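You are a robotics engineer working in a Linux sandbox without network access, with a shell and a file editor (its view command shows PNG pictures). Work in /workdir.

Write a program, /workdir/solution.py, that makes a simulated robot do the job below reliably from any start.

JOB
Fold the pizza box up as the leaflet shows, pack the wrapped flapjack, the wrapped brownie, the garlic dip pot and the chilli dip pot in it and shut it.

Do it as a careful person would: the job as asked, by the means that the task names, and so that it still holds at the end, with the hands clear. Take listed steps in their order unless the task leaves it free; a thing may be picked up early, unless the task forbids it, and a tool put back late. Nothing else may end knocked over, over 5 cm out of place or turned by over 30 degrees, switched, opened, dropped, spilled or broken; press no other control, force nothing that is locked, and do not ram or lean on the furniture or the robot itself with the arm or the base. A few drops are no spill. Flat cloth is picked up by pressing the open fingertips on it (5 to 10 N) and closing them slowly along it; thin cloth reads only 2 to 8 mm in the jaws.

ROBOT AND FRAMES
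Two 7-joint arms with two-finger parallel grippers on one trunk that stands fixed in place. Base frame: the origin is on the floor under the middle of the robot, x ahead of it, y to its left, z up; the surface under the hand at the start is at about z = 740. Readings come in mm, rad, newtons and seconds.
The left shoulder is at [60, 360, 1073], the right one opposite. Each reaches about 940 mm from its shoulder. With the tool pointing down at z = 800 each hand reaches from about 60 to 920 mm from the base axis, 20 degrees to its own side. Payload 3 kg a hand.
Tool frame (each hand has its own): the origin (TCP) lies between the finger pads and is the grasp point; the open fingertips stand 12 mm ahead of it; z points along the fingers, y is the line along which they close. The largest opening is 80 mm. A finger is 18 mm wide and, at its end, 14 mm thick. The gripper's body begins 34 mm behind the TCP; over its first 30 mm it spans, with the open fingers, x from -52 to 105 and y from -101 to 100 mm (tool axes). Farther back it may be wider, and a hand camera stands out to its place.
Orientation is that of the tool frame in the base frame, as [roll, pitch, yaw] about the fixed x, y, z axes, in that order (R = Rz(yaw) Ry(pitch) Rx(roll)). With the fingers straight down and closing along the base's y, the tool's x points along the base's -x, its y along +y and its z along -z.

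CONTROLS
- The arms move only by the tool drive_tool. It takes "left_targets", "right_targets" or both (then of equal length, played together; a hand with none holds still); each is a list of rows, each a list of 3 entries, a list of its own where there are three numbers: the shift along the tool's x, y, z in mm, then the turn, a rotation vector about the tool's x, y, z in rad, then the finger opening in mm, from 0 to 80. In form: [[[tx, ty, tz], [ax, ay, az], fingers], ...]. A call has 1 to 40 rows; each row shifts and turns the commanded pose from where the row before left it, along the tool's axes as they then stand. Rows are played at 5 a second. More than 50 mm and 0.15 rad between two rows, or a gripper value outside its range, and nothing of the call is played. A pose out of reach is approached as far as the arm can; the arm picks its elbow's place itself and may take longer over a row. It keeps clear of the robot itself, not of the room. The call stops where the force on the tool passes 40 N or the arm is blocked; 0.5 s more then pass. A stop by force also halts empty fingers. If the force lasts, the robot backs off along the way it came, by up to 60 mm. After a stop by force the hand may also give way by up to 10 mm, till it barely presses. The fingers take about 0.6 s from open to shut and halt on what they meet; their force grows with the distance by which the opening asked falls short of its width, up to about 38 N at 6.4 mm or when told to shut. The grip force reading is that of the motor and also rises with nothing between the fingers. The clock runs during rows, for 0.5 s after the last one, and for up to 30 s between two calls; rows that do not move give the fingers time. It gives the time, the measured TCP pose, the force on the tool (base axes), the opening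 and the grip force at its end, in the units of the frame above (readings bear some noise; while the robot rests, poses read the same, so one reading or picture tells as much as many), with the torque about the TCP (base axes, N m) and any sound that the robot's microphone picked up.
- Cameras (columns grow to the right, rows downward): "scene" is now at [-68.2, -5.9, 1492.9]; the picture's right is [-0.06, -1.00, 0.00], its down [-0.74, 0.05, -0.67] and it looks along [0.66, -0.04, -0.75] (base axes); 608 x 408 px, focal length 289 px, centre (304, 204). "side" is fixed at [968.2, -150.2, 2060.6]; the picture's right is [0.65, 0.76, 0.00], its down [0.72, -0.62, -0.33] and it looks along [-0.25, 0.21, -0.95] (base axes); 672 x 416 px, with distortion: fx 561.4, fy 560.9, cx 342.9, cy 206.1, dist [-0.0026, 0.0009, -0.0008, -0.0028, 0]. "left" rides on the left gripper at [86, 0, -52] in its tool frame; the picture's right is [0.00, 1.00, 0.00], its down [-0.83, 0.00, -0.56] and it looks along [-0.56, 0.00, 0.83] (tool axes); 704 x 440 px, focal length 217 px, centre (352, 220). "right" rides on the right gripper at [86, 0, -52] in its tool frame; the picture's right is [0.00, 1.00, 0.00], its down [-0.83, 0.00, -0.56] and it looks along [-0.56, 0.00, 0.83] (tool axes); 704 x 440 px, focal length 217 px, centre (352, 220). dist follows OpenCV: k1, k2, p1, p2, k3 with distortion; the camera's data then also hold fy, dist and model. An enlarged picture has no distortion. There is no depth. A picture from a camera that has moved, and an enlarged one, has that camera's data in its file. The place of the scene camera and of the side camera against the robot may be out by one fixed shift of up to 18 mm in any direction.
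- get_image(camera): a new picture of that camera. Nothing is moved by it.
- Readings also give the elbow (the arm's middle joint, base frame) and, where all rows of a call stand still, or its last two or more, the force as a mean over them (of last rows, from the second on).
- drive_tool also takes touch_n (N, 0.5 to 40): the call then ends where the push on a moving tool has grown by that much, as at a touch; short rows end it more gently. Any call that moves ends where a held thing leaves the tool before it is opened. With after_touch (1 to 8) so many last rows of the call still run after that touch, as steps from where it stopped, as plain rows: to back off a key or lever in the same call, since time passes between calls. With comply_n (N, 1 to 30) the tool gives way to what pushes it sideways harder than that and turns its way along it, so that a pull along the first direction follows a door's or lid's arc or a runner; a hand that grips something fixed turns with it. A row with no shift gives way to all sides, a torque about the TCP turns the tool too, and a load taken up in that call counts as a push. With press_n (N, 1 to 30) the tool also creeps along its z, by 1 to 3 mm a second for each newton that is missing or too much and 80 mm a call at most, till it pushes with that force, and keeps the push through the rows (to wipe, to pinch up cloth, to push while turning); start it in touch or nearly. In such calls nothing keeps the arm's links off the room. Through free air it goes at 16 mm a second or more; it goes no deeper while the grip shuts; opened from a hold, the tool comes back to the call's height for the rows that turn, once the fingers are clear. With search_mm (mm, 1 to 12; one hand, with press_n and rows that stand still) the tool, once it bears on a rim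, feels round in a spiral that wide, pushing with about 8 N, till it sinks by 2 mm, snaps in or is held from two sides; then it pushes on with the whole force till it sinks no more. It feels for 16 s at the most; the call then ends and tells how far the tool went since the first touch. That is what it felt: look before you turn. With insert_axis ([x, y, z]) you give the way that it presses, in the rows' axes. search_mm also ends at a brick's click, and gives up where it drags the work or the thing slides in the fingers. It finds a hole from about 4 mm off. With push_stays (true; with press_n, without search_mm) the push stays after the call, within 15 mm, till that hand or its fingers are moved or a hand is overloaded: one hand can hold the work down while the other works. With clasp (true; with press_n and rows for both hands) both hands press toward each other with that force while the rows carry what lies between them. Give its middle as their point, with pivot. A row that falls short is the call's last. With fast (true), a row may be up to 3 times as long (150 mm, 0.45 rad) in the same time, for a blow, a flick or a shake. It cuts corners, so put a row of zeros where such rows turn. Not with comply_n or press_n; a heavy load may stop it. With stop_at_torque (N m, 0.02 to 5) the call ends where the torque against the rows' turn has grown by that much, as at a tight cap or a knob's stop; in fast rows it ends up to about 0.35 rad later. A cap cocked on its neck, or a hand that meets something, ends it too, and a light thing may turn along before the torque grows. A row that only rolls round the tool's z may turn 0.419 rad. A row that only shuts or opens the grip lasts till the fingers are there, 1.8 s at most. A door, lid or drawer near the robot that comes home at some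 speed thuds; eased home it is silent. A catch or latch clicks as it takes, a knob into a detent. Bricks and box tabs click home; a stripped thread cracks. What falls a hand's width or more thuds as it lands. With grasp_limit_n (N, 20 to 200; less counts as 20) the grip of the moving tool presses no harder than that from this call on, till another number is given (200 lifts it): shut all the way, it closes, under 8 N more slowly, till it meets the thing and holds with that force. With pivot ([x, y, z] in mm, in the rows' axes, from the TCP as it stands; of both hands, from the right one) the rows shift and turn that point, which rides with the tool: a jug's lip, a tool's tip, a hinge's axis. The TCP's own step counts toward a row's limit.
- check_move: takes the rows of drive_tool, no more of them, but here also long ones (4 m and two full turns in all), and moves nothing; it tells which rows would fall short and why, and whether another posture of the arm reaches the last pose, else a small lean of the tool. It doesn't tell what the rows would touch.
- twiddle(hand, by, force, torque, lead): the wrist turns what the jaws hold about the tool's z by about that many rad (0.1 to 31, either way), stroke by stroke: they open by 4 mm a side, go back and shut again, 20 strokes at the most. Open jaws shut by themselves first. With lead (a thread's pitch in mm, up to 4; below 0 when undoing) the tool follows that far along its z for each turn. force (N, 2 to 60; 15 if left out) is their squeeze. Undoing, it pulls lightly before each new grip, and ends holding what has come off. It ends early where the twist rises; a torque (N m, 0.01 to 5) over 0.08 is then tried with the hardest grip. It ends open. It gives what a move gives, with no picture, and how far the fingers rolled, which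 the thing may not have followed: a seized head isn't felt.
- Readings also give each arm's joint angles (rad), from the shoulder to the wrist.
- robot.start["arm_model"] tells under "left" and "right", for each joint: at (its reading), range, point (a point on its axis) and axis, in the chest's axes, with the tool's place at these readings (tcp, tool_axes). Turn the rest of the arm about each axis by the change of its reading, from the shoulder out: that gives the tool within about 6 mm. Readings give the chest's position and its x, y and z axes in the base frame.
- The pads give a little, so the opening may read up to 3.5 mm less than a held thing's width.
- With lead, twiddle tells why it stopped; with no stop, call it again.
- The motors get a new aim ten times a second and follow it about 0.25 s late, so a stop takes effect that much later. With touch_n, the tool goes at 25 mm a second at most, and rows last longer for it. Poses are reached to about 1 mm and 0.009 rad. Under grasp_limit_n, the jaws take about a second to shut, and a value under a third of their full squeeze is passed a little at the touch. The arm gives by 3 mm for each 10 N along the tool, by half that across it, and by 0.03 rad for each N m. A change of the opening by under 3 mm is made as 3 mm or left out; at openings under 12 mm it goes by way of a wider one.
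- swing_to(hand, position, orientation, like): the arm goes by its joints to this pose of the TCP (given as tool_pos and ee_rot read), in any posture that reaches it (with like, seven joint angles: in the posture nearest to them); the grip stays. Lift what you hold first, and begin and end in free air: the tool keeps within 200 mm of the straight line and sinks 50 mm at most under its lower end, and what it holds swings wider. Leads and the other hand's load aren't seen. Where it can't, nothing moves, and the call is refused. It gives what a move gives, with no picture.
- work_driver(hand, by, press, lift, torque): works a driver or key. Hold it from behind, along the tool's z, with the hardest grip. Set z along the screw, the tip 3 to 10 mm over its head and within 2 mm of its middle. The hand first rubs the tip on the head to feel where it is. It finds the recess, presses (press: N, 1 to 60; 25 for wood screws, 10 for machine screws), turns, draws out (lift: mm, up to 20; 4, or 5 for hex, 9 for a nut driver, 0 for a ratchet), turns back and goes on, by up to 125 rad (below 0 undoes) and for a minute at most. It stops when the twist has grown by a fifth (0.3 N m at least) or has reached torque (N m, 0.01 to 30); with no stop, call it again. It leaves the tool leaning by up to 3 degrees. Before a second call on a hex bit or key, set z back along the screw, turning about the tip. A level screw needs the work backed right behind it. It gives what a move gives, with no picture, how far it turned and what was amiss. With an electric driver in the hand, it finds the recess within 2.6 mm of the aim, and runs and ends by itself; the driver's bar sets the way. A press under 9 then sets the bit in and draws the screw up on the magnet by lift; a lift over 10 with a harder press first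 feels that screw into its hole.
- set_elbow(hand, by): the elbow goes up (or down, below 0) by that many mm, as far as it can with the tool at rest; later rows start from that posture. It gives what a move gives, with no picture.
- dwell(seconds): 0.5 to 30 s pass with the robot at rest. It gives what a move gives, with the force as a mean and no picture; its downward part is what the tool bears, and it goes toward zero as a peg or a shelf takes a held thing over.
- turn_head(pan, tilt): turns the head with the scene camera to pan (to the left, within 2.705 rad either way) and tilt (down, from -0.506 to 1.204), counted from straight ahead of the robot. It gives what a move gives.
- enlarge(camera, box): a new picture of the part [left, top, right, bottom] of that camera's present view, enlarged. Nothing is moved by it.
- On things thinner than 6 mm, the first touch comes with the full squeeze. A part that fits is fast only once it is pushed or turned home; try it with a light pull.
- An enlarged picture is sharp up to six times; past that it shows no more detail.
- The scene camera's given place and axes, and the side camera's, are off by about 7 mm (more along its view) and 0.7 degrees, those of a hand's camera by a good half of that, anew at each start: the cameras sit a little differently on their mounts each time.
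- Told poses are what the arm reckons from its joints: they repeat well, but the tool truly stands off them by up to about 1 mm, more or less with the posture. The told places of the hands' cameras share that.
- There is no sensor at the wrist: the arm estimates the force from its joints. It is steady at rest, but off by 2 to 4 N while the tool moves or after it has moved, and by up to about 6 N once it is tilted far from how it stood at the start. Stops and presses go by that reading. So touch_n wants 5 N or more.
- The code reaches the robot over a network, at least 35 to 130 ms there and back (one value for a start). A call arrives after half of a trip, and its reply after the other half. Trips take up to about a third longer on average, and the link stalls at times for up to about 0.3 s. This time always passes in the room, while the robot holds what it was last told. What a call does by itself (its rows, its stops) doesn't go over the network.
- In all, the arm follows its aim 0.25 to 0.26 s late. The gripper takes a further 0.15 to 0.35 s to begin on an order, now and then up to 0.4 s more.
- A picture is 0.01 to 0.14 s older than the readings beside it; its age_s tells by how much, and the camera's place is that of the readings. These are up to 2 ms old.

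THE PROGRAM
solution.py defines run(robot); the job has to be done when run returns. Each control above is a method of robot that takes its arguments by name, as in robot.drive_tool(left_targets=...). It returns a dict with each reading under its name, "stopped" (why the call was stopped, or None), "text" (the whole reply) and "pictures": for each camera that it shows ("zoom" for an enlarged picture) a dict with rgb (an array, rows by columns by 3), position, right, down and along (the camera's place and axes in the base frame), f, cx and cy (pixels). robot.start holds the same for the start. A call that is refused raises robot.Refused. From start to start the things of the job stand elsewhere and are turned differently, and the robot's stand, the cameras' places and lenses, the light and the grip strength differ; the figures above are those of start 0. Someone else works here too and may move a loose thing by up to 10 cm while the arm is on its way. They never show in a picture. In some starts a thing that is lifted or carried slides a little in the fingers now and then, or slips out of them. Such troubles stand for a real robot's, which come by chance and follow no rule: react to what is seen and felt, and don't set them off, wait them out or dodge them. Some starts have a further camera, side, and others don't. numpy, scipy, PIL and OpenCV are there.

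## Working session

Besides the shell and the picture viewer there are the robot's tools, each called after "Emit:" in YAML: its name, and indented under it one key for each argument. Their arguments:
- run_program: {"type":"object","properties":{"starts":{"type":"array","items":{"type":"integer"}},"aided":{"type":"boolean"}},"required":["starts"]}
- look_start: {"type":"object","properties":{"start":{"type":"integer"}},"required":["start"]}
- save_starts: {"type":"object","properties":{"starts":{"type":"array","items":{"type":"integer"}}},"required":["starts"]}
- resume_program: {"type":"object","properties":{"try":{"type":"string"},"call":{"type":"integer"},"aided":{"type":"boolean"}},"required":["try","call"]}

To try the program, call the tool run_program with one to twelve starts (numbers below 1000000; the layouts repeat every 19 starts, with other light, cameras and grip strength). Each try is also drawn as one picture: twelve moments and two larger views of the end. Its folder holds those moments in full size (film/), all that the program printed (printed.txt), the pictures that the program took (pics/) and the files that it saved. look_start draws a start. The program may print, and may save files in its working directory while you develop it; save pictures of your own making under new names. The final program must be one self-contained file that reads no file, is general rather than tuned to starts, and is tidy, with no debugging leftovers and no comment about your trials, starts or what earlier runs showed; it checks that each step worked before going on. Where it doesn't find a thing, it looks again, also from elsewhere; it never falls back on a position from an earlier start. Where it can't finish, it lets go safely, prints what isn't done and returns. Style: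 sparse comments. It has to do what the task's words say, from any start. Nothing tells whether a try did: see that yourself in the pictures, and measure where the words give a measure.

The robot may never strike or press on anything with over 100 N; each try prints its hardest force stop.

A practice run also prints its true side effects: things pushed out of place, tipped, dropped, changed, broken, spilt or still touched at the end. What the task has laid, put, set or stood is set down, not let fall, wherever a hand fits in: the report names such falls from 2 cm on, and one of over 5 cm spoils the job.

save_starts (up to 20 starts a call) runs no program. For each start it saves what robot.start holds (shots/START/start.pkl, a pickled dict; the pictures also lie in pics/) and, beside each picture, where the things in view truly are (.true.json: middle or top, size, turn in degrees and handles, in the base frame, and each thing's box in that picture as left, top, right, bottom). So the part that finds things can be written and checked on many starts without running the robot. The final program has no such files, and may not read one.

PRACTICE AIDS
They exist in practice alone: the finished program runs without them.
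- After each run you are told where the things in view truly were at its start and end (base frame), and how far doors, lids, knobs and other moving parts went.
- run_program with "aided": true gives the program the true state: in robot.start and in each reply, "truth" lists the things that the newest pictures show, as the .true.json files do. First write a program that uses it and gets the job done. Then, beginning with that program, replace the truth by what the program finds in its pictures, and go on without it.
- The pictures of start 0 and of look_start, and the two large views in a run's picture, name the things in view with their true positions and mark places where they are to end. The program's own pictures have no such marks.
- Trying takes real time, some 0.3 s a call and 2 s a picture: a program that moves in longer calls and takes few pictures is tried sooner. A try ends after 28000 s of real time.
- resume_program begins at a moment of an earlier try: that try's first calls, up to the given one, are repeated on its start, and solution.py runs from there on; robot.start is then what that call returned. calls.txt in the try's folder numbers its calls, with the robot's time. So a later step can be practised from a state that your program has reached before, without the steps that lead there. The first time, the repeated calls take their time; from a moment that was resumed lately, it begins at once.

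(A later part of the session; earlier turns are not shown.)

Emit:
run_program:
  starts: [161,162,163,164,165,166,167,168,169,170,172,173]
  aided: true

```text
start 161: the program ran to its end; ended at 427 s after 269 calls; force stops 0; side effects: none; picture: runs/104_start161/film.png
truly, at the start (base frame, mm): pizza box middle [658.0, 279.0, 741.0], turned 1.0 degrees; wrapped flapjack middle [504.0, -4.0, 761.0], turned -86.0 degrees; pizza box inside top [658.0, 280.0, 743.0], turned 1.0 degrees; wrapped brownie middle [581.0, 1.0, 763.0], turned -86.0 degrees; garlic dip pot middle [421.0, 32.0, 765.0], turned -86.0 degrees; chilli dip pot middle [426.0, -51.0, 765.0], turned -86.0 degrees; small flame crown middle [515.0, -260.0, 757.0], turned -90.0 degrees; burner cap middle [595.0, -260.0, 748.0], turned -90.0 degrees; pizza box left side middle [547.0, 277.0, 741.0], turned to 0.0 degrees (shut 90.0, open 0.0); pizza box left back ear middle [546.0, 393.0, 741.0], turned to 0.0 degrees (shut 90.0, open 0.0); green board middle [503.0, -4.0, 745.0], turned -86.0 degrees; pizza box left front ear middle [549.0, 160.0, 741.0], turned to 0.0 degrees (shut 90.0, open 0.0); burner head middle [550.0, -370.0, 765.0], turned -90.0 degrees; pizza box back wall middle [656.0, 395.0, 741.0], turned to 0.0 degrees (shut 90.0, open 0.0); pizza box front wall middle [659.0, 162.0, 741.0], turned to -0.0 degrees (shut 90.0, open 0.0); drip dish middle [375.0, -335.0, 749.0], turned -90.0 degrees
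truly, at the end (base frame, mm): pizza box middle [514.0, 324.0, 742.0], turned -12.0 degrees; wrapped flapjack middle [504.0, -4.0, 761.0], turned -86.0 degrees; pizza box inside top [515.0, 326.0, 743.0], turned -12.0 degrees; wrapped brownie middle [581.0, 1.0, 763.0], turned -86.0 degrees; garlic dip pot middle [421.0, 32.0, 765.0], turned -86.0 degrees; chilli dip pot middle [426.0, -51.0, 765.0], turned -86.0 degrees; pizza box left back ear middle [466.0, 429.0, 761.0], turned to 91.1 degrees (shut 90.0, open 0.0); pizza box wall top middle [495.0, 233.0, 781.0], turned to 80.2 degrees (shut 90.0, open 0.0); pizza box right back ear middle [601.0, 402.0, 761.0], turned to 88.1 degrees (shut 90.0, open 0.0); pizza box left side middle [425.0, 343.0, 761.0], turned to 90.2 degrees (shut 90.0, open 0.0); pizza box back wall middle [538.0, 438.0, 742.0], turned to -0.0 degrees (shut 90.0, open 0.0); pizza box front wall middle [494.0, 229.0, 761.0], turned to 89.3 degrees (shut 90.0, open 0.0); pizza box right front ear middle [561.0, 219.0, 761.0], turned to 89.5 degrees (shut 90.0, open 0.0); pizza box inner wall middle [496.0, 236.0, 763.0], turned to 98.6 degrees (shut 90.0, open 0.0); pizza box right side middle [604.0, 305.0, 761.0], turned to 90.3 degrees (shut 90.0, open 0.0); pizza box left front ear middle [429.0, 247.0, 761.0], turned to 89.5 degrees (shut 90.0, open 0.0)
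truly, parts that move: pizza box left side turns from 90 (shut) to 0 (open) degrees: 0 at the start, 0 to 154.5 on the way, 90.2 at the end; pizza box left back ear turns from 90 (shut) to 0 (open) degrees: 0 at the start, -58.9 to 158.3 on the way, 91.1 at the end; pizza box left front ear turns from 90 (shut) to 0 (open) degrees: 0 at the start, -59 to 156.9 on the way, 89.5 at the end; pizza box back wall turns from 90 (shut) to 0 (open) degrees: 0 at the start, -2.6 to 9 on the way, -0 at the end; pizza box front wall turns from 90 (shut) to 0 (open) degrees: -0 at the start, -0 to 91.4 on the way, 89.3 at the end; pizza box inner wall turns from 90 (shut) to 0 (open) degrees: 0 at the start, 0 to 111.3 on the way, 98.6 at the end; pizza box wall top turns from 90 (shut) to 0 (open) degrees: 0 at the start, 0 to 98.2 on the way, 80.2 at the end; pizza box left lid wing turns from 90 (shut) to 0 (open) degrees: 0 at the start, 0 to 1.4 on the way, 1.4 at the end
front wall rolled over: injected

start 162: the program ran to its end; ended at 497 s after 303 calls; force stops 0; side effects: none; picture: runs/104_start162/film.png
truly, at the start (base frame, mm): pizza box middle [668.0, 189.0, 741.0], turned -5.0 degrees; wrapped flapjack middle [629.0, -196.0, 761.0], turned 132.0 degrees; pizza box inside top [668.0, 191.0, 743.0], turned -5.0 degrees; wrapped brownie middle [572.0, -248.0, 763.0], turned 132.0 degrees; garlic dip pot middle [717.0, -173.0, 765.0], turned 132.0 degrees; chilli dip pot middle [661.0, -111.0, 765.0], turned 132.0 degrees; pizza box left side middle [557.0, 199.0, 741.0], turned to 0.0 degrees (shut 90.0, open 0.0); pizza box front wall middle [658.0, 73.0, 741.0], turned to -0.0 degrees (shut 90.0, open 0.0); pizza box left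 front ear middle [548.0, 82.0, 741.0], turned to 0.0 degrees (shut 90.0, open 0.0); pizza box wall top middle [657.0, 51.0, 741.0], turned to 0.0 degrees (shut 90.0, open 0.0); pizza box back wall middle [678.0, 305.0, 741.0], turned to 0.0 degrees (shut 90.0, open 0.0); pizza box left back ear middle [568.0, 314.0, 741.0], turned to 0.0 degrees (shut 90.0, open 0.0); pizza box right side middle [779.0, 180.0, 741.0], turned to 0.0 degrees (shut 90.0, open 0.0); pizza box inner wall middle [655.0, 28.0, 741.0], turned to 0.0 degrees (shut 90.0, open 0.0); pizza box right front ear middle [769.0, 63.0, 741.0], turned to 0.0 degrees (shut 90.0, open 0.0); pizza box right back ear middle [788.0, 295.0, 741.0], turned to 0.0 degrees (shut 90.0, open 0.0)
truly, at the end (base frame, mm): pizza box middle [567.0, 193.0, 742.0], turned -7.0 degrees; wrapped flapjack middle [629.0, -196.0, 761.0], turned 132.0 degrees; pizza box inside top [568.0, 194.0, 743.0], turned -7.0 degrees; wrapped brownie middle [572.0, -248.0, 763.0], turned 132.0 degrees; garlic dip pot middle [717.0, -173.0, 765.0], turned 132.0 degrees; chilli dip pot middle [661.0, -111.0, 765.0], turned 132.0 degrees; pizza box inner wall middle [555.0, 92.0, 786.0], turned to 50.7 degrees (shut 90.0, open 0.0); pizza box wall top middle [553.0, 74.0, 775.0], turned to 54.7 degrees (shut 90.0, open 0.0); pizza box front wall middle [554.0, 85.0, 757.0], turned to 51.2 degrees (shut 90.0, open 0.0); pizza box left back ear middle [510.0, 292.0, 761.0], turned to 93.2 degrees (shut 90.0, open 0.0); pizza box right front ear middle [623.0, 92.0, 761.0], turned to 89.5 degrees (shut 90.0, open 0.0); pizza box right back ear middle [647.0, 277.0, 761.0], turned to 89.9 degrees (shut 90.0, open 0.0); pizza box left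 front ear middle [489.0, 108.0, 761.0], turned to 89.5 degrees (shut 90.0, open 0.0); pizza box back wall middle [582.0, 308.0, 742.0], turned to -0.0 degrees (shut 90.0, open 0.0); pizza box lid middle [595.0, 418.0, 741.0], turned to 0.0 degrees (shut 90.0, open 0.0); pizza box left side middle [477.0, 204.0, 761.0], turned to 90.1 degrees (shut 90.0, open 0.0)
truly, parts that move: pizza box left side turns from 90 (shut) to 0 (open) degrees: 0 at the start, 0 to 158.1 on the way, 90.1 at the end; pizza box front wall turns from 90 (shut) to 0 (open) degrees: -0 at the start, -0 to 91.4 on the way, 51.2 at the end; pizza box left front ear turns from 90 (shut) to 0 (open) degrees: 0 at the start, -68.1 to 158.9 on the way, 89.5 at the end; pizza box wall top turns from 90 (shut) to 0 (open) degrees: 0 at the start, 0 to 97.7 on the way, 54.7 at the end; pizza box back wall turns from 90 (shut) to 0 (open) degrees: 0 at the start, -2.4 to 8.9 on the way, -0 at the end; pizza box left back ear turns from 90 (shut) to 0 (open) degrees: 0 at the start, -70.9 to 161.6 on the way, 93.2 at the end; pizza box right side turns from 90 (shut) to 0 (open) degrees: 0 at the start, 0 to 158.6 on the way, 90.1 at the end; pizza box inner wall turns from 90 (shut) to 0 (open) degrees: 0 at the start, 0 to 97.2 on the way, 50.7 at the end
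front wall rolled over: injected
front wall rolled over: injected
front wall rolled over: the wall jams
front wall rolled over: the wall jams
Not done: front wall rolled over, back wall up, right wing in, left wing in, flap in, wrapped flapjack packed,

start 163: the program ran to its end; ended at 455 s after 275 calls; force stops 0; side effects: none; picture: runs/104_start163/film.png
truly, at the start (base frame, mm): pizza box middle [623.0, 152.0, 741.0], turned -11.0 degrees; wrapped flapjack middle [496.0, -184.0, 761.0], turned -83.0 degrees; pizza box inside top [624.0, 154.0, 743.0], turned -11.0 degrees; wrapped brownie middle [572.0, -175.0, 763.0], turned -83.0 degrees; garlic dip pot middle [410.0, -152.0, 765.0], turned -83.0 degrees; chilli dip pot middle [420.0, -235.0, 765.0], turned -83.0 degrees; pizza box left side middle [514.0, 174.0, 741.0], turned to 0.0 degrees (shut 90.0, open 0.0); pizza box left back ear middle [537.0, 287.0, 741.0], turned to 0.0 degrees (shut 90.0, open 0.0); pizza box left front ear middle [492.0, 59.0, 741.0], turned to 0.0 degrees (shut 90.0, open 0.0); pizza box back wall middle [646.0, 266.0, 741.0], turned to 0.0 degrees (shut 90.0, open 0.0); green board middle [495.0, -184.0, 745.0], turned -83.0 degrees; pizza box front wall middle [601.0, 38.0, 741.0], turned to -0.0 degrees (shut 90.0, open 0.0); pizza box wall top middle [596.0, 16.0, 741.0], turned to 0.0 degrees (shut 90.0, open 0.0); small flame crown middle [515.0, -460.0, 757.0], turned -90.0 degrees; pizza box left lid wing middle [569.0, 398.0, 741.0], turned to 0.0 degrees (shut 90.0, open 0.0); pizza box inner wall middle [592.0, -6.0, 741.0], turned to 0.0 degrees (shut 90.0, open 0.0)
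truly, at the end (base frame, mm): pizza box middle [533.0, 133.0, 742.0], turned -10.0 degrees; wrapped flapjack middle [496.0, -184.0, 761.0], turned -83.0 degrees; pizza box inside top [533.0, 135.0, 743.0], turned -10.0 degrees; wrapped brownie middle [572.0, -175.0, 763.0], turned -83.0 degrees; garlic dip pot middle [410.0, -152.0, 765.0], turned -83.0 degrees; chilli dip pot middle [420.0, -235.0, 765.0], turned -83.0 degrees; pizza box wall top middle [517.0, 41.0, 781.0], turned to 80.2 degrees (shut 90.0, open 0.0); pizza box front wall middle [516.0, 38.0, 761.0], turned to 89.3 degrees (shut 90.0, open 0.0); pizza box inner wall middle [518.0, 45.0, 763.0], turned to 98.5 degrees (shut 90.0, open 0.0); pizza box right front ear middle [583.0, 30.0, 761.0], turned to 89.5 degrees (shut 90.0, open 0.0); pizza box left back ear middle [481.0, 236.0, 761.0], turned to 90.9 degrees (shut 90.0, open 0.0); pizza box left front ear middle [451.0, 53.0, 761.0], turned to 89.5 degrees (shut 90.0, open 0.0); pizza box right back ear middle [617.0, 213.0, 761.0], turned to 89.4 degrees (shut 90.0, open 0.0); pizza box back wall middle [553.0, 248.0, 742.0], turned to -0.0 degrees (shut 90.0, open 0.0); pizza box lid middle [572.0, 357.0, 741.0], turned to 0.0 degrees (shut 90.0, open 0.0); pizza box left side middle [443.0, 149.0, 761.0], turned to 90.1 degrees (shut 90.0, open 0.0)
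truly, parts that move: pizza box left side turns from 90 (shut) to 0 (open) degrees: 0 at the start, 0 to 156.9 on the way, 90.1 at the end; pizza box left back ear turns from 90 (shut) to 0 (open) degrees: 0 at the start, -66.7 to 157.3 on the way, 90.9 at the end; pizza box left front ear turns from 90 (shut) to 0 (open) degrees: 0 at the start, -66.7 to 156.1 on the way, 89.5 at the end; pizza box back wall turns from 90 (shut) to 0 (open) degrees: 0 at the start, -2.3 to 8.9 on the way, -0 at the end; pizza box front wall turns from 90 (shut) to 0 (open) degrees: -0 at the start, -0 to 91.3 on the way, 89.3 at the end; pizza box wall top turns from 90 (shut) to 0 (open) degrees: 0 at the start, -0.1 to 98.1 on the way, 80.2 at the end; pizza box left lid wing turns from 90 (shut) to 0 (open) degrees: 0 at the start, 0 to 1.4 on the way, 1.3 at the end; pizza box inner wall turns from 90 (shut) to 0 (open) degrees: 0 at the start, 0 to 108.4 on the way, 98.5 at the end
front wall rolled over: injected

start 164: the program ran to its end; ended at 444 s after 281 calls; force stops 1, the hardest at 40 N; side effects: none; picture: runs/104_start164/film.png
truly, at the start (base frame, mm): pizza box middle [573.0, 243.0, 741.0], turned 15.0 degrees; wrapped flapjack middle [528.0, -156.0, 761.0], turned 125.0 degrees; pizza box inside top [573.0, 245.0, 743.0], turned 15.0 degrees; wrapped brownie middle [464.0, -200.0, 763.0], turned 125.0 degrees; garlic dip pot middle [618.0, -145.0, 765.0], turned 125.0 degrees; chilli dip pot middle [570.0, -76.0, 765.0], turned 125.0 degrees; pizza box left side middle [466.0, 215.0, 741.0], turned to 0.0 degrees (shut 90.0, open 0.0); pizza box left back ear middle [437.0, 327.0, 741.0], turned to 0.0 degrees (shut 90.0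, open 0.0); pizza box left front ear middle [496.0, 101.0, 741.0], turned to 0.0 degrees (shut 90.0, open 0.0); pizza box back wall middle [544.0, 356.0, 741.0], turned to -0.0 degrees (shut 90.0, open 0.0); pizza box front wall middle [603.0, 131.0, 741.0], turned to -0.0 degrees (shut 90.0, open 0.0); pizza box wall top middle [609.0, 109.0, 741.0], turned to 0.0 degrees (shut 90.0, open 0.0); pizza box inner wall middle [614.0, 87.0, 741.0], turned to 0.0 degrees (shut 90.0, open 0.0); pizza box right side middle [681.0, 271.0, 741.0], turned to 0.0 degrees (shut 90.0, open 0.0); pizza box right back ear middle [651.0, 383.0, 741.0], turned to 0.0 degrees (shut 90.0, open 0.0); pizza box right front ear middle [710.0, 158.0, 741.0], turned to 0.0 degrees (shut 90.0, open 0.0)
truly, at the end (base frame, mm): pizza box middle [553.0, 220.0, 742.0], turned -5.0 degrees; wrapped flapjack middle [528.0, -156.0, 761.0], turned 125.0 degrees; pizza box inside top [553.0, 222.0, 743.0], turned -5.0 degrees; wrapped brownie middle [464.0, -200.0, 763.0], turned 125.0 degrees; garlic dip pot middle [618.0, -145.0, 765.0], turned 125.0 degrees; chilli dip pot middle [570.0, -76.0, 765.0], turned 125.0 degrees; pizza box wall top middle [545.0, 127.0, 781.0], turned to 80.5 degrees (shut 90.0, open 0.0); pizza box front wall middle [544.0, 124.0, 761.0], turned to 89.3 degrees (shut 90.0, open 0.0); pizza box inner wall middle [545.0, 131.0, 762.0], turned to 98.3 degrees (shut 90.0, open 0.0); pizza box left back ear middle [492.0, 319.0, 761.0], turned to 90.3 degrees (shut 90.0, open 0.0); pizza box right front ear middle [612.0, 121.0, 761.0], turned to 89.5 degrees (shut 90.0, open 0.0); pizza box left front ear middle [478.0, 133.0, 761.0], turned to 89.5 degrees (shut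 90.0, open 0.0); pizza box right back ear middle [630.0, 307.0, 761.0], turned to 89.7 degrees (shut 90.0, open 0.0); pizza box back wall middle [563.0, 336.0, 742.0], turned to -0.0 degrees (shut 90.0, open 0.0); pizza box lid middle [572.0, 446.0, 741.0], turned to 0.0 degrees (shut 90.0, open 0.0); pizza box left side middle [462.0, 228.0, 761.0], turned to 90.2 degrees (shut 90.0, open 0.0)
truly, parts that move: pizza box left side turns from 90 (shut) to 0 (open) degrees: 0 at the start, 0 to 157.7 on the way, 90.2 at the end; pizza box left back ear turns from 90 (shut) to 0 (open) degrees: 0 at the start, -69.5 to 156.9 on the way, 90.3 at the end; pizza box left front ear turns from 90 (shut) to 0 (open) degrees: 0 at the start, -67.7 to 156.6 on the way, 89.5 at the end; pizza box back wall turns from 90 (shut) to 0 (open) degrees: -0 at the start, -2.3 to 8.8 on the way, -0 at the end; pizza box front wall turns from 90 (shut) to 0 (open) degrees: -0 at the start, -0 to 91.6 on the way, 89.3 at the end; pizza box wall top turns from 90 (shut) to 0 (open) degrees: 0 at the start, 0 to 98.1 on the way, 80.5 at the end; pizza box inner wall turns from 90 (shut) to 0 (open) degrees: 0 at the start, 0 to 108.8 on the way, 98.3 at the end; pizza box right side turns from 90 (shut) to 0 (open) degrees: 0 at the start, 0 to 157.4 on the way, 90 at the end
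moving the box: stopped in row 10 (right hand): the force on the tool passed its limit at 40 N (the readings a
front wall rolled over: injected

start 165: the program ran to its end; ended at 459 s after 289 calls; force stops 1, the hardest at 48 N; side effects: none; picture: runs/104_start165/film.png
truly, at the start (base frame, mm): pizza box middle [570.0, 191.0, 741.0], turned 60.0 degrees; wrapped flapjack middle [517.0, -102.0, 761.0], turned -93.0 degrees; pizza box inside top [569.0, 191.0, 743.0], turned 60.0 degrees; wrapped brownie middle [594.0, -107.0, 763.0], turned -93.0 degrees; garlic dip pot middle [439.0, -56.0, 765.0], turned -93.0 degrees; chilli dip pot middle [434.0, -140.0, 765.0], turned -93.0 degrees; pizza box back wall middle [470.0, 249.0, 741.0], turned to 0.0 degrees (shut 90.0, open 0.0); pizza box left back ear middle [415.0, 153.0, 741.0], turned to 0.0 degrees (shut 90.0, open 0.0); burner cap middle [595.0, -360.0, 748.0], turned -90.0 degrees; small flame crown middle [515.0, -360.0, 757.0], turned -90.0 degrees; pizza box right back ear middle [527.0, 345.0, 741.0], turned to 0.0 degrees (shut 90.0, open 0.0); pizza box lid middle [374.0, 305.0, 741.0], turned to 0.0 degrees (shut 90.0, open 0.0); pizza box left side middle [514.0, 95.0, 741.0], turned to 0.0 degrees (shut 90.0, open 0.0); pizza box right side middle [626.0, 287.0, 741.0], turned to 0.0 degrees (shut 90.0, open 0.0); pizza box left lid wing middle [320.0, 219.0, 741.0], turned to 0.0 degrees (shut 90.0, open 0.0); green board middle [516.0, -102.0, 745.0], turned -93.0 degrees
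truly, at the end (base frame, mm): pizza box middle [556.0, 250.0, 742.0], turned -8.0 degrees; wrapped flapjack middle [517.0, -102.0, 761.0], turned -93.0 degrees; pizza box inside top [556.0, 251.0, 743.0], turned -8.0 degrees; wrapped brownie middle [594.0, -107.0, 763.0], turned -93.0 degrees; garlic dip pot middle [439.0, -56.0, 765.0], turned -93.0 degrees; chilli dip pot middle [434.0, -140.0, 765.0], turned -93.0 degrees; pizza box inner wall middle [543.0, 151.0, 785.0], turned to 53.4 degrees (shut 90.0, open 0.0); pizza box wall top middle [540.0, 131.0, 776.0], turned to 56.1 degrees (shut 90.0, open 0.0); pizza box left back ear middle [500.0, 351.0, 761.0], turned to 89.9 degrees (shut 90.0, open 0.0); pizza box front wall middle [542.0, 142.0, 757.0], turned to 52.1 degrees (shut 90.0, open 0.0); pizza box right front ear middle [610.0, 148.0, 761.0], turned to 89.6 degrees (shut 90.0, open 0.0); pizza box right back ear middle [637.0, 333.0, 761.0], turned to 89.3 degrees (shut 90.0, open 0.0); pizza box left front ear middle [477.0, 166.0, 761.0], turned to 89.6 degrees (shut 90.0, open 0.0); pizza box back wall middle [572.0, 365.0, 741.0], turned to -0.0 degrees (shut 90.0, open 0.0); pizza box left side middle [466.0, 262.0, 761.0], turned to 90.4 degrees (shut 90.0, open 0.0); pizza box lid middle [586.0, 475.0, 741.0], turned to 0.0 degrees (shut 90.0, open 0.0)
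truly, parts that move: pizza box back wall turns from 90 (shut) to 0 (open) degrees: 0 at the start, -2.4 to 9.1 on the way, -0 at the end; pizza box left back ear turns from 90 (shut) to 0 (open) degrees: 0 at the start, -69.8 to 156.9 on the way, 89.9 at the end; pizza box right back ear turns from 90 (shut) to 0 (open) degrees: 0 at the start, -72.3 to 155.2 on the way, 89.3 at the end; pizza box lid turns from 90 (shut) to 0 (open) degrees: 0 at the start, -0.2 to 0.2 on the way, 0 at the end; pizza box left side turns from 90 (shut) to 0 (open) degrees: 0 at the start, 0 to 157.8 on the way, 90.4 at the end; pizza box right side turns from 90 (shut) to 0 (open) degrees: 0 at the start, 0 to 158.5 on the way, 90.4 at the end; pizza box left lid wing turns from 90 (shut) to 0 (open) degrees: 0 at the start, 0 to 1.4 on the way, 1.3 at the end; pizza box right lid wing turns from 90 (shut) to 0 (open) degrees: 0 at the start, 0 to 1.4 on the way, 1.3 at the end
front wall rolled over: injected
front wall rolled over: injected
front wall rolled over: the wall jams
front wall rolled over: stopped in row 2 (right hand): the force on the tool passed its limit at 48 N (the rea
Not done: front wall rolled over, back wall up, right wing in, left wing in, flap in, wrapped flapjack packed,

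start 166: the program ran to its end; ended at 464 s after 288 calls; force stops 0; side effects: none; picture: runs/104_start166/film.png
truly, at the start (base frame, mm): pizza box middle [621.0, 213.0, 741.0], turned 128.0 degrees; wrapped flapjack middle [616.0, -192.0, 761.0], turned 4.0 degrees; pizza box inside top [619.0, 212.0, 743.0], turned 128.0 degrees; wrapped brownie middle [611.0, -115.0, 763.0], turned 4.0 degrees; garlic dip pot middle [580.0, -276.0, 765.0], turned 4.0 degrees; chilli dip pot middle [664.0, -270.0, 765.0], turned 4.0 degrees; pizza box back wall middle [530.0, 141.0, 741.0], turned to 0.0 degrees (shut 90.0, open 0.0); pizza box right back ear middle [461.0, 228.0, 741.0], turned to 0.0 degrees (shut 90.0, open 0.0); pizza box left back ear middle [599.0, 54.0, 741.0], turned to 0.0 degrees (shut 90.0, open 0.0); pizza box lid middle [443.0, 72.0, 741.0], turned to 0.0 degrees (shut 90.0, open 0.0); pizza box right side middle [552.0, 300.0, 741.0], turned to 0.0 degrees (shut 90.0, open 0.0); pizza box left side middle [690.0, 126.0, 741.0], turned to 0.0 degrees (shut 90.0, open 0.0); pizza box right lid wing middle [377.0, 150.0, 741.0], turned to 0.0 degrees (shut 90.0, open 0.0); pizza box left lid wing middle [504.0, -10.0, 741.0], turned to 0.0 degrees (shut 90.0, open 0.0); small flame crown middle [565.0, -410.0, 757.0], turned -90.0 degrees; burner cap middle [645.0, -410.0, 748.0], turned -90.0 degrees
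truly, at the end (base frame, mm): pizza box middle [576.0, 186.0, 742.0], turned -8.0 degrees; wrapped flapjack middle [616.0, -192.0, 761.0], turned 4.0 degrees; pizza box inside top [577.0, 187.0, 743.0], turned -8.0 degrees; wrapped brownie middle [611.0, -115.0, 763.0], turned 4.0 degrees; garlic dip pot middle [580.0, -276.0, 765.0], turned 4.0 degrees; chilli dip pot middle [664.0, -270.0, 765.0], turned 4.0 degrees; pizza box inner wall middle [563.0, 87.0, 783.0], turned to 56.4 degrees (shut 90.0, open 0.0); pizza box wall top middle [560.0, 68.0, 776.0], turned to 57.5 degrees (shut 90.0, open 0.0); pizza box left back ear middle [521.0, 287.0, 760.0], turned to 90.1 degrees (shut 90.0, open 0.0); pizza box front wall middle [561.0, 78.0, 757.0], turned to 52.3 degrees (shut 90.0, open 0.0); pizza box right front ear middle [630.0, 84.0, 761.0], turned to 88.6 degrees (shut 90.0, open 0.0); pizza box left front ear middle [497.0, 102.0, 760.0], turned to 89.4 degrees (shut 90.0, open 0.0); pizza box right back ear middle [658.0, 269.0, 761.0], turned to 88.9 degrees (shut 90.0, open 0.0); pizza box back wall middle [592.0, 301.0, 742.0], turned to -0.0 degrees (shut 90.0, open 0.0); pizza box left side middle [486.0, 198.0, 761.0], turned to 91.3 degrees (shut 90.0, open 0.0); pizza box lid middle [608.0, 411.0, 741.0], turned to 0.0 degrees (shut 90.0, open 0.0)
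truly, parts that move: pizza box back wall turns from 90 (shut) to 0 (open) degrees: 0 at the start, -2.3 to 9 on the way, -0 at the end; pizza box right back ear turns from 90 (shut) to 0 (open) degrees: 0 at the start, -67.9 to 154.9 on the way, 88.9 at the end; pizza box left back ear turns from 90 (shut) to 0 (open) degrees: 0 at the start, -70.1 to 157.3 on the way, 90.1 at the end; pizza box lid turns from 90 (shut) to 0 (open) degrees: 0 at the start, 0 to 0.1 on the way, 0 at the end; pizza box right side turns from 90 (shut) to 0 (open) degrees: 0 at the start, 0 to 157.3 on the way, 90.2 at the end; pizza box left side turns from 90 (shut) to 0 (open) degrees: 0 at the start, 0 to 157.9 on the way, 91.3 at the end; pizza box right lid wing turns from 90 (shut) to 0 (open) degrees: 0 at the start, 0 to 1.4 on the way, 1.4 at the end; pizza box left lid wing turns from 90 (shut) to 0 (open) degrees: 0 at the start, 0 to 1.4 on the way, 1.3 at the end
front wall rolled over: injected
front wall rolled over: injected
front wall rolled over: the wall jams
front wall rolled over: the wall jams
Not done: front wall rolled over, back wall up, right wing in, left wing in, flap in, wrapped flapjack packed,

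start 167: the program ran to its end; ended at 413 s after 266 calls; force stops 1, the hardest at 40 N; side effects: none; picture: runs/104_start167/film.png
truly, at the start (base frame, mm): pizza box middle [622.0, 104.0, 741.0], turned 6.0 degrees; wrapped flapjack middle [499.0, -250.0, 761.0], turned 132.0 degrees; pizza box inside top [622.0, 106.0, 743.0], turned 6.0 degrees; wrapped brownie middle [442.0, -302.0, 763.0], turned 132.0 degrees; garlic dip pot middle [587.0, -227.0, 765.0], turned 132.0 degrees; chilli dip pot middle [531.0, -164.0, 765.0], turned 132.0 degrees; pizza box back wall middle [609.0, 219.0, 741.0], turned to 0.0 degrees (shut 90.0, open 0.0); pizza box right side middle [733.0, 116.0, 741.0], turned to 0.0 degrees (shut 90.0, open 0.0); pizza box left side middle [512.0, 91.0, 741.0], turned to 0.0 degrees (shut 90.0, open 0.0); burner cap middle [595.0, -460.0, 748.0], turned -90.0 degrees; pizza box right back ear middle [719.0, 231.0, 741.0], turned to 0.0 degrees (shut 90.0, open 0.0); small flame crown middle [515.0, -460.0, 757.0], turned -90.0 degrees; pizza box front wall middle [635.0, -12.0, 741.0], turned to -0.0 degrees (shut 90.0, open 0.0); pizza box left back ear middle [499.0, 206.0, 741.0], turned to 0.0 degrees (shut 90.0, open 0.0); pizza box wall top middle [638.0, -34.0, 741.0], turned to 0.0 degrees (shut 90.0, open 0.0); green board middle [500.0, -249.0, 745.0], turned 132.0 degrees
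truly, at the end (base frame, mm): pizza box middle [532.0, 121.0, 742.0], turned -11.0 degrees; wrapped flapjack middle [499.0, -250.0, 761.0], turned 132.0 degrees; pizza box inside top [532.0, 122.0, 743.0], turned -11.0 degrees; wrapped brownie middle [442.0, -302.0, 763.0], turned 132.0 degrees; garlic dip pot middle [587.0, -227.0, 765.0], turned 132.0 degrees; chilli dip pot middle [531.0, -164.0, 765.0], turned 132.0 degrees; pizza box wall top middle [513.0, 29.0, 781.0], turned to 79.4 degrees (shut 90.0, open 0.0); pizza box left back ear middle [483.0, 225.0, 760.0], turned to 90.8 degrees (shut 90.0, open 0.0); pizza box inner wall middle [514.0, 33.0, 763.0], turned to 99.4 degrees (shut 90.0, open 0.0); pizza box front wall middle [512.0, 26.0, 761.0], turned to 89.3 degrees (shut 90.0, open 0.0); pizza box right front ear middle [579.0, 16.0, 761.0], turned to 89.5 degrees (shut 90.0, open 0.0); pizza box back wall middle [555.0, 235.0, 742.0], turned to -0.0 degrees (shut 90.0, open 0.0); pizza box right back ear middle [618.0, 199.0, 761.0], turned to 89.0 degrees (shut 90.0, open 0.0); pizza box left front ear middle [447.0, 43.0, 761.0], turned to 89.5 degrees (shut 90.0, open 0.0); pizza box lid middle [577.0, 343.0, 741.0], turned to 0.0 degrees (shut 90.0, open 0.0); pizza box left side middle [442.0, 139.0, 761.0], turned to 90.9 degrees (shut 90.0, open 0.0)
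truly, parts that move: pizza box back wall turns from 90 (shut) to 0 (open) degrees: 0 at the start, -2.3 to 9 on the way, -0 at the end; pizza box right side turns from 90 (shut) to 0 (open) degrees: 0 at the start, 0 to 156 on the way, 90.1 at the end; pizza box left side turns from 90 (shut) to 0 (open) degrees: 0 at the start, 0 to 157.3 on the way, 90.9 at the end; pizza box right back ear turns from 90 (shut) to 0 (open) degrees: 0 at the start, -63.6 to 153.4 on the way, 89 at the end; pizza box front wall turns from 90 (shut) to 0 (open) degrees: -0 at the start, -0 to 91.3 on the way, 89.3 at the end; pizza box left back ear turns from 90 (shut) to 0 (open) degrees: 0 at the start, -68.1 to 158.7 on the way, 90.8 at the end; pizza box wall top turns from 90 (shut) to 0 (open) degrees: 0 at the start, 0 to 98.3 on the way, 79.4 at the end; pizza box left lid wing turns from 90 (shut) to 0 (open) degrees: 0 at the start, 0 to 1.4 on the way, 1.3 at the end
moving the box: stopped in row 30 (right hand): the force on the tool passed its limit at 40 N (the readings a
front wall rolled over: injected

start 168: the program ran to its end; ended at 445 s after 291 calls; force stops 3, the hardest at 40 N; side effects: none; picture: runs/104_start168/film.png
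truly, at the start (base frame, mm): pizza box middle [574.0, 161.0, 741.0], turned 8.0 degrees; wrapped flapjack middle [536.0, -187.0, 761.0], turned -5.0 degrees; pizza box inside top [574.0, 162.0, 743.0], turned 8.0 degrees; wrapped brownie middle [543.0, -110.0, 763.0], turned -5.0 degrees; garlic dip pot middle [486.0, -263.0, 765.0], turned -5.0 degrees; chilli dip pot middle [570.0, -271.0, 765.0], turned -5.0 degrees; small flame crown middle [515.0, -410.0, 757.0], turned -90.0 degrees; green board middle [535.0, -188.0, 745.0], turned -5.0 degrees; burner cap middle [595.0, -410.0, 748.0], turned -90.0 degrees; pizza box right side middle [684.0, 176.0, 741.0], turned to 0.0 degrees (shut 90.0, open 0.0); pizza box front wall middle [590.0, 45.0, 741.0], turned to -0.0 degrees (shut 90.0, open 0.0); burner head middle [550.0, -520.0, 765.0], turned -90.0 degrees; pizza box back wall middle [558.0, 276.0, 741.0], turned to 0.0 degrees (shut 90.0, open 0.0); pizza box wall top middle [593.0, 23.0, 741.0], turned to 0.0 degrees (shut 90.0, open 0.0); pizza box right front ear middle [700.0, 59.0, 741.0], turned to 0.0 degrees (shut 90.0, open 0.0); pizza box left side middle [464.0, 145.0, 741.0], turned to 0.0 degrees (shut 90.0, open 0.0)
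truly, at the end (base frame, mm): pizza box middle [567.0, 183.0, 742.0], turned -2.0 degrees; wrapped flapjack middle [536.0, -187.0, 761.0], turned -5.0 degrees; pizza box inside top [567.0, 184.0, 743.0], turned -2.0 degrees; wrapped brownie middle [543.0, -110.0, 763.0], turned -5.0 degrees; garlic dip pot middle [486.0, -263.0, 765.0], turned -5.0 degrees; chilli dip pot middle [570.0, -271.0, 765.0], turned -5.0 degrees; pizza box wall top middle [564.0, 89.0, 781.0], turned to 79.9 degrees (shut 90.0, open 0.0); pizza box front wall middle [564.0, 86.0, 761.0], turned to 89.3 degrees (shut 90.0, open 0.0); pizza box inner wall middle [564.0, 93.0, 763.0], turned to 98.9 degrees (shut 90.0, open 0.0); pizza box left back ear middle [501.0, 278.0, 761.0], turned to 90.1 degrees (shut 90.0, open 0.0); pizza box right front ear middle [631.0, 87.0, 761.0], turned to 89.5 degrees (shut 90.0, open 0.0); pizza box right back ear middle [639.0, 273.0, 761.0], turned to 91.4 degrees (shut 90.0, open 0.0); pizza box left front ear middle [497.0, 91.0, 761.0], turned to 89.5 degrees (shut 90.0, open 0.0); pizza box back wall middle [570.0, 299.0, 742.0], turned to -0.0 degrees (shut 90.0, open 0.0); pizza box lid middle [574.0, 410.0, 741.0], turned to 0.0 degrees (shut 90.0, open 0.0); pizza box left side middle [476.0, 185.0, 761.0], turned to 90.5 degrees (shut 90.0, open 0.0)
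truly, parts that move: pizza box right side turns from 90 (shut) to 0 (open) degrees: 0 at the start, 0 to 158.5 on the way, 90.3 at the end; pizza box front wall turns from 90 (shut) to 0 (open) degrees: -0 at the start, -0 to 91.2 on the way, 89.3 at the end; pizza box back wall turns from 90 (shut) to 0 (open) degrees: 0 at the start, -2.3 to 8.9 on the way, -0 at the end; pizza box wall top turns from 90 (shut) to 0 (open) degrees: 0 at the start, 0 to 98.6 on the way, 79.9 at the end; pizza box right front ear turns from 90 (shut) to 0 (open) degrees: 0 at the start, -68.5 to 156.4 on the way, 89.5 at the end; pizza box left side turns from 90 (shut) to 0 (open) degrees: 0 at the start, 0 to 154.2 on the way, 90.5 at the end; pizza box left back ear turns from 90 (shut) to 0 (open) degrees: 0 at the start, -58 to 156.7 on the way, 90.1 at the end; pizza box left front ear turns from 90 (shut) to 0 (open) degrees: 0 at the start, -58 to 154 on the way, 89.5 at the end
moving the box: stopped in row 13 (right hand): the force on the tool passed its limit at 40 N (the readings a
moving the box: stopped in row 13 (right hand): the force on the tool passed its limit at 40 N (the readings a
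moving the box: stopped in row 6 (right hand): the force on the tool passed its limit at 40 N (the readings ar
front wall rolled over: injected

start 169: the program ran to its end; ended at 465 s after 281 calls; force stops 0; side effects: none; picture: runs/104_start169/film.png
truly, at the start (base frame, mm): pizza box middle [631.0, 217.0, 741.0], turned 125.0 degrees; wrapped flapjack middle [607.0, -171.0, 761.0], turned -108.0 degrees; pizza box inside top [630.0, 216.0, 743.0], turned 125.0 degrees; wrapped brownie middle [680.0, -195.0, 763.0], turned -108.0 degrees; garlic dip pot middle [544.0, -105.0, 765.0], turned -108.0 degrees; chilli dip pot middle [517.0, -185.0, 765.0], turned -108.0 degrees; pizza box back wall middle [536.0, 150.0, 741.0], turned to 0.0 degrees (shut 90.0, open 0.0); pizza box right side middle [567.0, 308.0, 741.0], turned to 0.0 degrees (shut 90.0, open 0.0); pizza box right back ear middle [473.0, 241.0, 741.0], turned to 0.0 degrees (shut 90.0, open 0.0); pizza box left side middle [695.0, 126.0, 741.0], turned to 0.0 degrees (shut 90.0, open 0.0); pizza box left back ear middle [601.0, 60.0, 741.0], turned to 0.0 degrees (shut 90.0, open 0.0); pizza box front wall middle [726.0, 284.0, 741.0], turned to -0.0 degrees (shut 90.0, open 0.0); pizza box wall top middle [745.0, 297.0, 741.0], turned to 0.0 degrees (shut 90.0, open 0.0); pizza box right front ear middle [664.0, 375.0, 741.0], turned to 0.0 degrees (shut 90.0, open 0.0); pizza box lid middle [446.0, 86.0, 741.0], turned to 0.0 degrees (shut 90.0, open 0.0); pizza box inner wall middle [764.0, 310.0, 741.0], turned to 0.0 degrees (shut 90.0, open 0.0)
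truly, at the end (base frame, mm): pizza box middle [568.0, 223.0, 742.0], turned -8.0 degrees; wrapped flapjack middle [607.0, -171.0, 761.0], turned -108.0 degrees; pizza box inside top [568.0, 225.0, 743.0], turned -8.0 degrees; wrapped brownie middle [680.0, -195.0, 763.0], turned -108.0 degrees; garlic dip pot middle [544.0, -105.0, 765.0], turned -108.0 degrees; chilli dip pot middle [517.0, -185.0, 765.0], turned -108.0 degrees; pizza box inner wall middle [554.0, 122.0, 789.0], turned to 38.3 degrees (shut 90.0, open 0.0); pizza box wall top middle [552.0, 105.0, 776.0], turned to 55.6 degrees (shut 90.0, open 0.0); pizza box left back ear middle [512.0, 325.0, 761.0], turned to 90.6 degrees (shut 90.0, open 0.0); pizza box front wall middle [553.0, 116.0, 757.0], turned to 52.0 degrees (shut 90.0, open 0.0); pizza box right front ear middle [622.0, 122.0, 761.0], turned to 90.8 degrees (shut 90.0, open 0.0); pizza box right back ear middle [649.0, 306.0, 761.0], turned to 89.2 degrees (shut 90.0, open 0.0); pizza box left front ear middle [489.0, 140.0, 761.0], turned to 89.7 degrees (shut 90.0, open 0.0); pizza box back wall middle [584.0, 338.0, 741.0], turned to -0.0 degrees (shut 90.0, open 0.0); pizza box lid middle [599.0, 448.0, 741.0], turned to 0.0 degrees (shut 90.0, open 0.0); pizza box left side middle [477.0, 236.0, 761.0], turned to 90.0 degrees (shut 90.0, open 0.0)
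truly, parts that move: pizza box back wall turns from 90 (shut) to 0 (open) degrees: 0 at the start, -2.3 to 9.1 on the way, -0 at the end; pizza box right side turns from 90 (shut) to 0 (open) degrees: 0 at the start, 0 to 155.5 on the way, 90 at the end; pizza box right back ear turns from 90 (shut) to 0 (open) degrees: 0 at the start, -62.2 to 155.3 on the way, 89.2 at the end; pizza box left side turns from 90 (shut) to 0 (open) degrees: 0 at the start, 0 to 157.4 on the way, 90 at the end; pizza box left back ear turns from 90 (shut) to 0 (open) degrees: 0 at the start, -68.6 to 156.8 on the way, 90.6 at the end; pizza box front wall turns from 90 (shut) to 0 (open) degrees: -0 at the start, -0 to 91.6 on the way, 52 at the end; pizza box wall top turns from 90 (shut) to 0 (open) degrees: 0 at the start, 0 to 97.7 on the way, 55.6 at the end; pizza box right front ear turns from 90 (shut) to 0 (open) degrees: 0 at the start, -62.3 to 156.5 on the way, 90.8 at the end
front wall rolled over: injected
front wall rolled over: injected
front wall rolled over: the wall jams
front wall rolled over: the wall jams
Not done: front wall rolled over, back wall up, right wing in, left wing in, flap in, wrapped flapjack packed,

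start 170: the program ran to its end; ended at 458 s after 289 calls; force stops 0; side effects: none; picture: runs/104_start170/film.png
truly, at the start (base frame, mm): pizza box middle [593.0, 166.0, 741.0], turned 28.0 degrees; wrapped flapjack middle [594.0, -229.0, 761.0], turned -44.0 degrees; pizza box inside top [592.0, 167.0, 743.0], turned 28.0 degrees; wrapped brownie middle [647.0, -173.0, 763.0], turned -44.0 degrees; garlic dip pot middle [508.0, -259.0, 765.0], turned -44.0 degrees; chilli dip pot middle [569.0, -316.0, 765.0], turned -44.0 degrees; small flame crown middle [515.0, -410.0, 757.0], turned -90.0 degrees; burner cap middle [595.0, -410.0, 748.0], turned -90.0 degrees; burner head middle [550.0, -520.0, 765.0], turned -90.0 degrees; pizza box right side middle [691.0, 219.0, 741.0], turned to 0.0 degrees (shut 90.0, open 0.0); green board middle [594.0, -229.0, 745.0], turned -44.0 degrees; pizza box right back ear middle [636.0, 320.0, 741.0], turned to 0.0 degrees (shut 90.0, open 0.0); pizza box right front ear middle [746.0, 115.0, 741.0], turned to 0.0 degrees (shut 90.0, open 0.0); pizza box back wall middle [538.0, 268.0, 741.0], turned to 0.0 degrees (shut 90.0, open 0.0); pizza box leaflet middle [888.0, 256.0, 873.0], turned -83.0 degrees; pizza box front wall middle [648.0, 63.0, 741.0], turned to -0.0 degrees (shut 90.0, open 0.0)
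truly, at the end (base frame, mm): pizza box middle [523.0, 102.0, 742.0], turned -11.0 degrees; wrapped flapjack middle [594.0, -229.0, 761.0], turned -44.0 degrees; pizza box inside top [523.0, 104.0, 743.0], turned -11.0 degrees; wrapped brownie middle [647.0, -173.0, 763.0], turned -44.0 degrees; garlic dip pot middle [508.0, -259.0, 765.0], turned -44.0 degrees; chilli dip pot middle [569.0, -316.0, 765.0], turned -44.0 degrees; pizza box wall top middle [505.0, 10.0, 781.0], turned to 79.2 degrees (shut 90.0, open 0.0); pizza box inner wall middle [505.0, 14.0, 763.0], turned to 99.5 degrees (shut 90.0, open 0.0); pizza box front wall middle [504.0, 7.0, 761.0], turned to 89.3 degrees (shut 90.0, open 0.0); pizza box left back ear middle [473.0, 207.0, 761.0], turned to 90.8 degrees (shut 90.0, open 0.0); pizza box right front ear middle [571.0, -2.0, 762.0], turned to 89.5 degrees (shut 90.0, open 0.0); pizza box left front ear middle [439.0, 24.0, 761.0], turned to 89.5 degrees (shut 90.0, open 0.0); pizza box back wall middle [545.0, 216.0, 742.0], turned to -0.0 degrees (shut 90.0, open 0.0); pizza box right back ear middle [609.0, 182.0, 761.0], turned to 86.6 degrees (shut 90.0, open 0.0); pizza box lid middle [566.0, 325.0, 741.0], turned to 0.0 degrees (shut 90.0, open 0.0); pizza box left side middle [433.0, 120.0, 761.0], turned to 90.1 degrees (shut 90.0, open 0.0)
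truly, parts that move: pizza box right side turns from 90 (shut) to 0 (open) degrees: 0 at the start, 0 to 150.1 on the way, 88.2 at the end; pizza box right back ear turns from 90 (shut) to 0 (open) degrees: 0 at the start, -42.7 to 150.9 on the way, 86.6 at the end; pizza box right front ear turns from 90 (shut) to 0 (open) degrees: 0 at the start, -42.8 to 155.5 on the way, 89.5 at the end; pizza box back wall turns from 90 (shut) to 0 (open) degrees: 0 at the start, -2.4 to 9 on the way, -0 at the end; pizza box front wall turns from 90 (shut) to 0 (open) degrees: -0 at the start, -0 to 91.6 on the way, 89.3 at the end; pizza box left front ear turns from 90 (shut) to 0 (open) degrees: 0 at the start, -68.6 to 159.4 on the way, 89.5 at the end; pizza box left back ear turns from 90 (shut) to 0 (open) degrees: 0 at the start, -68.6 to 157.6 on the way, 90.8 at the end; pizza box lid turns from 90 (shut) to 0 (open) degrees: 0 at the start, -0.1 to 0.1 on the way, 0 at the end
front wall rolled over: injected
front wall rolled over: injected

start 172: the program ran to its end; ended at 477 s after 292 calls; force stops 0; side effects: none; picture: runs/104_start172/film.png
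truly, at the start (base frame, mm): pizza box middle [602.0, 187.0, 741.0], turned 29.0 degrees; wrapped flapjack middle [574.0, -168.0, 761.0], turned 141.0 degrees; pizza box inside top [602.0, 189.0, 743.0], turned 29.0 degrees; wrapped brownie middle [526.0, -229.0, 763.0], turned 141.0 degrees; garlic dip pot middle [657.0, -131.0, 765.0], turned 141.0 degrees; chilli dip pot middle [591.0, -79.0, 765.0], turned 141.0 degrees; small flame crown middle [515.0, -360.0, 757.0], turned -90.0 degrees; pizza box back wall middle [545.0, 288.0, 741.0], turned to 0.0 degrees (shut 90.0, open 0.0); green board middle [574.0, -168.0, 745.0], turned 141.0 degrees; burner cap middle [595.0, -360.0, 748.0], turned -90.0 degrees; pizza box right back ear middle [642.0, 342.0, 741.0], turned to 0.0 degrees (shut 90.0, open 0.0); pizza box left back ear middle [449.0, 233.0, 741.0], turned to 0.0 degrees (shut 90.0, open 0.0); pizza box right side middle [699.0, 242.0, 741.0], turned to 0.0 degrees (shut 90.0, open 0.0); pizza box lid middle [491.0, 385.0, 741.0], turned to 0.0 degrees (shut 90.0, open 0.0); pizza box left side middle [505.0, 132.0, 741.0], turned to 0.0 degrees (shut 90.0, open 0.0); drip dish middle [375.0, -435.0, 749.0], turned -90.0 degrees
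truly, at the end (base frame, mm): pizza box middle [546.0, 241.0, 742.0], turned -6.0 degrees; wrapped flapjack middle [574.0, -168.0, 761.0], turned 141.0 degrees; pizza box inside top [547.0, 242.0, 743.0], turned -6.0 degrees; wrapped brownie middle [526.0, -229.0, 763.0], turned 141.0 degrees; garlic dip pot middle [657.0, -131.0, 765.0], turned 141.0 degrees; chilli dip pot middle [591.0, -79.0, 765.0], turned 141.0 degrees; pizza box wall top middle [536.0, 148.0, 781.0], turned to 79.5 degrees (shut 90.0, open 0.0); pizza box front wall middle [536.0, 144.0, 761.0], turned to 89.3 degrees (shut 90.0, open 0.0); pizza box inner wall middle [537.0, 151.0, 763.0], turned to 99.3 degrees (shut 90.0, open 0.0); pizza box left back ear middle [488.0, 341.0, 761.0], turned to 90.7 degrees (shut 90.0, open 0.0); pizza box right front ear middle [603.0, 140.0, 761.0], turned to 89.5 degrees (shut 90.0, open 0.0); pizza box right back ear middle [625.0, 326.0, 761.0], turned to 89.4 degrees (shut 90.0, open 0.0); pizza box left front ear middle [470.0, 155.0, 761.0], turned to 89.5 degrees (shut 90.0, open 0.0); pizza box back wall middle [559.0, 356.0, 742.0], turned to -0.0 degrees (shut 90.0, open 0.0); pizza box lid middle [572.0, 466.0, 742.0], turned to 0.0 degrees (shut 90.0, open 0.0); pizza box left side middle [456.0, 251.0, 761.0], turned to 90.7 degrees (shut 90.0, open 0.0)
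truly, parts that move: pizza box back wall turns from 90 (shut) to 0 (open) degrees: 0 at the start, -2.3 to 9.1 on the way, -0 at the end; pizza box right back ear turns from 90 (shut) to 0 (open) degrees: 0 at the start, -72.1 to 155.5 on the way, 89.4 at the end; pizza box left back ear turns from 90 (shut) to 0 (open) degrees: 0 at the start, -69 to 157.2 on the way, 90.7 at the end; pizza box right side turns from 90 (shut) to 0 (open) degrees: 0 at the start, 0 to 158.4 on the way, 90.4 at the end; pizza box lid turns from 90 (shut) to 0 (open) degrees: 0 at the start, 0 to 0.1 on the way, 0 at the end; pizza box left side turns from 90 (shut) to 0 (open) degrees: 0 at the start, 0 to 157.6 on the way, 90.7 at the end; pizza box left front ear turns from 90 (shut) to 0 (open) degrees: 0 at the start, -68.8 to 154.5 on the way, 89.5 at the end; pizza box left lid wing turns from 90 (shut) to 0 (open) degrees: 0 at the start, 0 to 1.4 on the way, 1.3 at the end
front wall rolled over: injected

start 173: the program ran to its end; ended at 472 s after 286 calls; force stops 1, the hardest at 40 N; side effects: none; picture: runs/104_start173/film.png
truly, at the start (base frame, mm): pizza box middle [675.0, 82.0, 741.0], turned 3.0 degrees; wrapped flapjack middle [594.0, -236.0, 761.0], turned 65.0 degrees; pizza box inside top [675.0, 84.0, 743.0], turned 3.0 degrees; wrapped brownie middle [524.0, -204.0, 763.0], turned 65.0 degrees; garlic dip pot middle [650.0, -308.0, 765.0], turned 65.0 degrees; chilli dip pot middle [685.0, -232.0, 765.0], turned 65.0 degrees; green board middle [595.0, -237.0, 745.0], turned 65.0 degrees; small flame crown middle [615.0, -460.0, 757.0], turned -90.0 degrees; drip dish middle [475.0, -535.0, 749.0], turned -90.0 degrees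; pizza box back wall middle [668.0, 198.0, 741.0], turned to 0.0 degrees (shut 90.0, open 0.0); pizza box left side middle [564.0, 75.0, 741.0], turned to 0.0 degrees (shut 90.0, open 0.0); pizza box left back ear middle [558.0, 190.0, 741.0], turned to 0.0 degrees (shut 90.0, open 0.0); burner cap middle [695.0, -460.0, 748.0], turned -90.0 degrees; pizza box right side middle [786.0, 89.0, 741.0], turned to 0.0 degrees (shut 90.0, open 0.0); pizza box right back ear middle [779.0, 204.0, 741.0], turned to 0.0 degrees (shut 90.0, open 0.0); burner head middle [650.0, -570.0, 765.0], turned -90.0 degrees
truly, at the end (base frame, mm): pizza box middle [546.0, 135.0, 741.0], turned -12.0 degrees; wrapped flapjack middle [594.0, -236.0, 761.0], turned 65.0 degrees; pizza box inside top [547.0, 136.0, 743.0], turned -12.0 degrees; wrapped brownie middle [524.0, -204.0, 763.0], turned 65.0 degrees; garlic dip pot middle [650.0, -308.0, 765.0], turned 65.0 degrees; chilli dip pot middle [685.0, -232.0, 765.0], turned 65.0 degrees; pizza box wall top middle [526.0, 43.0, 781.0], turned to 79.4 degrees (shut 90.0, open 0.0); pizza box inner wall middle [527.0, 47.0, 763.0], turned to 99.3 degrees (shut 90.0, open 0.0); pizza box front wall middle [526.0, 40.0, 761.0], turned to 89.3 degrees (shut 90.0, open 0.0); pizza box left back ear middle [498.0, 239.0, 761.0], turned to 92.7 degrees (shut 90.0, open 0.0); pizza box right front ear middle [592.0, 29.0, 761.0], turned to 89.5 degrees (shut 90.0, open 0.0); pizza box back wall middle [571.0, 248.0, 742.0], turned to 0.0 degrees (shut 90.0, open 0.0); pizza box left front ear middle [461.0, 58.0, 761.0], turned to 89.5 degrees (shut 90.0, open 0.0); pizza box right back ear middle [634.0, 211.0, 761.0], turned to 89.2 degrees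 (shut 90.0, open 0.0); pizza box lid middle [595.0, 357.0, 742.0], turned to -0.0 degrees (shut 90.0, open 0.0); pizza box left side middle [457.0, 154.0, 761.0], turned to 90.1 degrees (shut 90.0, open 0.0)
truly, parts that move: pizza box back wall turns from 90 (shut) to 0 (open) degrees: 0 at the start, -2.5 to 9 on the way, 0 at the end; pizza box left side turns from 90 (shut) to 0 (open) degrees: 0 at the start, 0 to 158.2 on the way, 90.1 at the end; pizza box left back ear turns from 90 (shut) to 0 (open) degrees: 0 at the start, -71.2 to 161.3 on the way, 92.7 at the end; pizza box right side turns from 90 (shut) to 0 (open) degrees: 0 at the start, 0 to 158.2 on the way, 90.2 at the end; pizza box right back ear turns from 90 (shut) to 0 (open) degrees: 0 at the start, -71.1 to 154.9 on the way, 89.2 at the end; pizza box left lid wing turns from 90 (shut) to 0 (open) degrees: 0 at the start, 0 to 1.4 on the way, 1.3 at the end; pizza box left front ear turns from 90 (shut) to 0 (open) degrees: 0 at the start, -67.5 to 158 on the way, 89.5 at the end; pizza box lid turns from 90 (shut) to 0 (open) degrees: 0 at the start, -1.6 to 0.1 on the way, -0 at the end
front ears in: stopped in row 9 (left hand): the force on the tool passed its limit at 40 N (the readings are 
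front wall rolled over: injected
```

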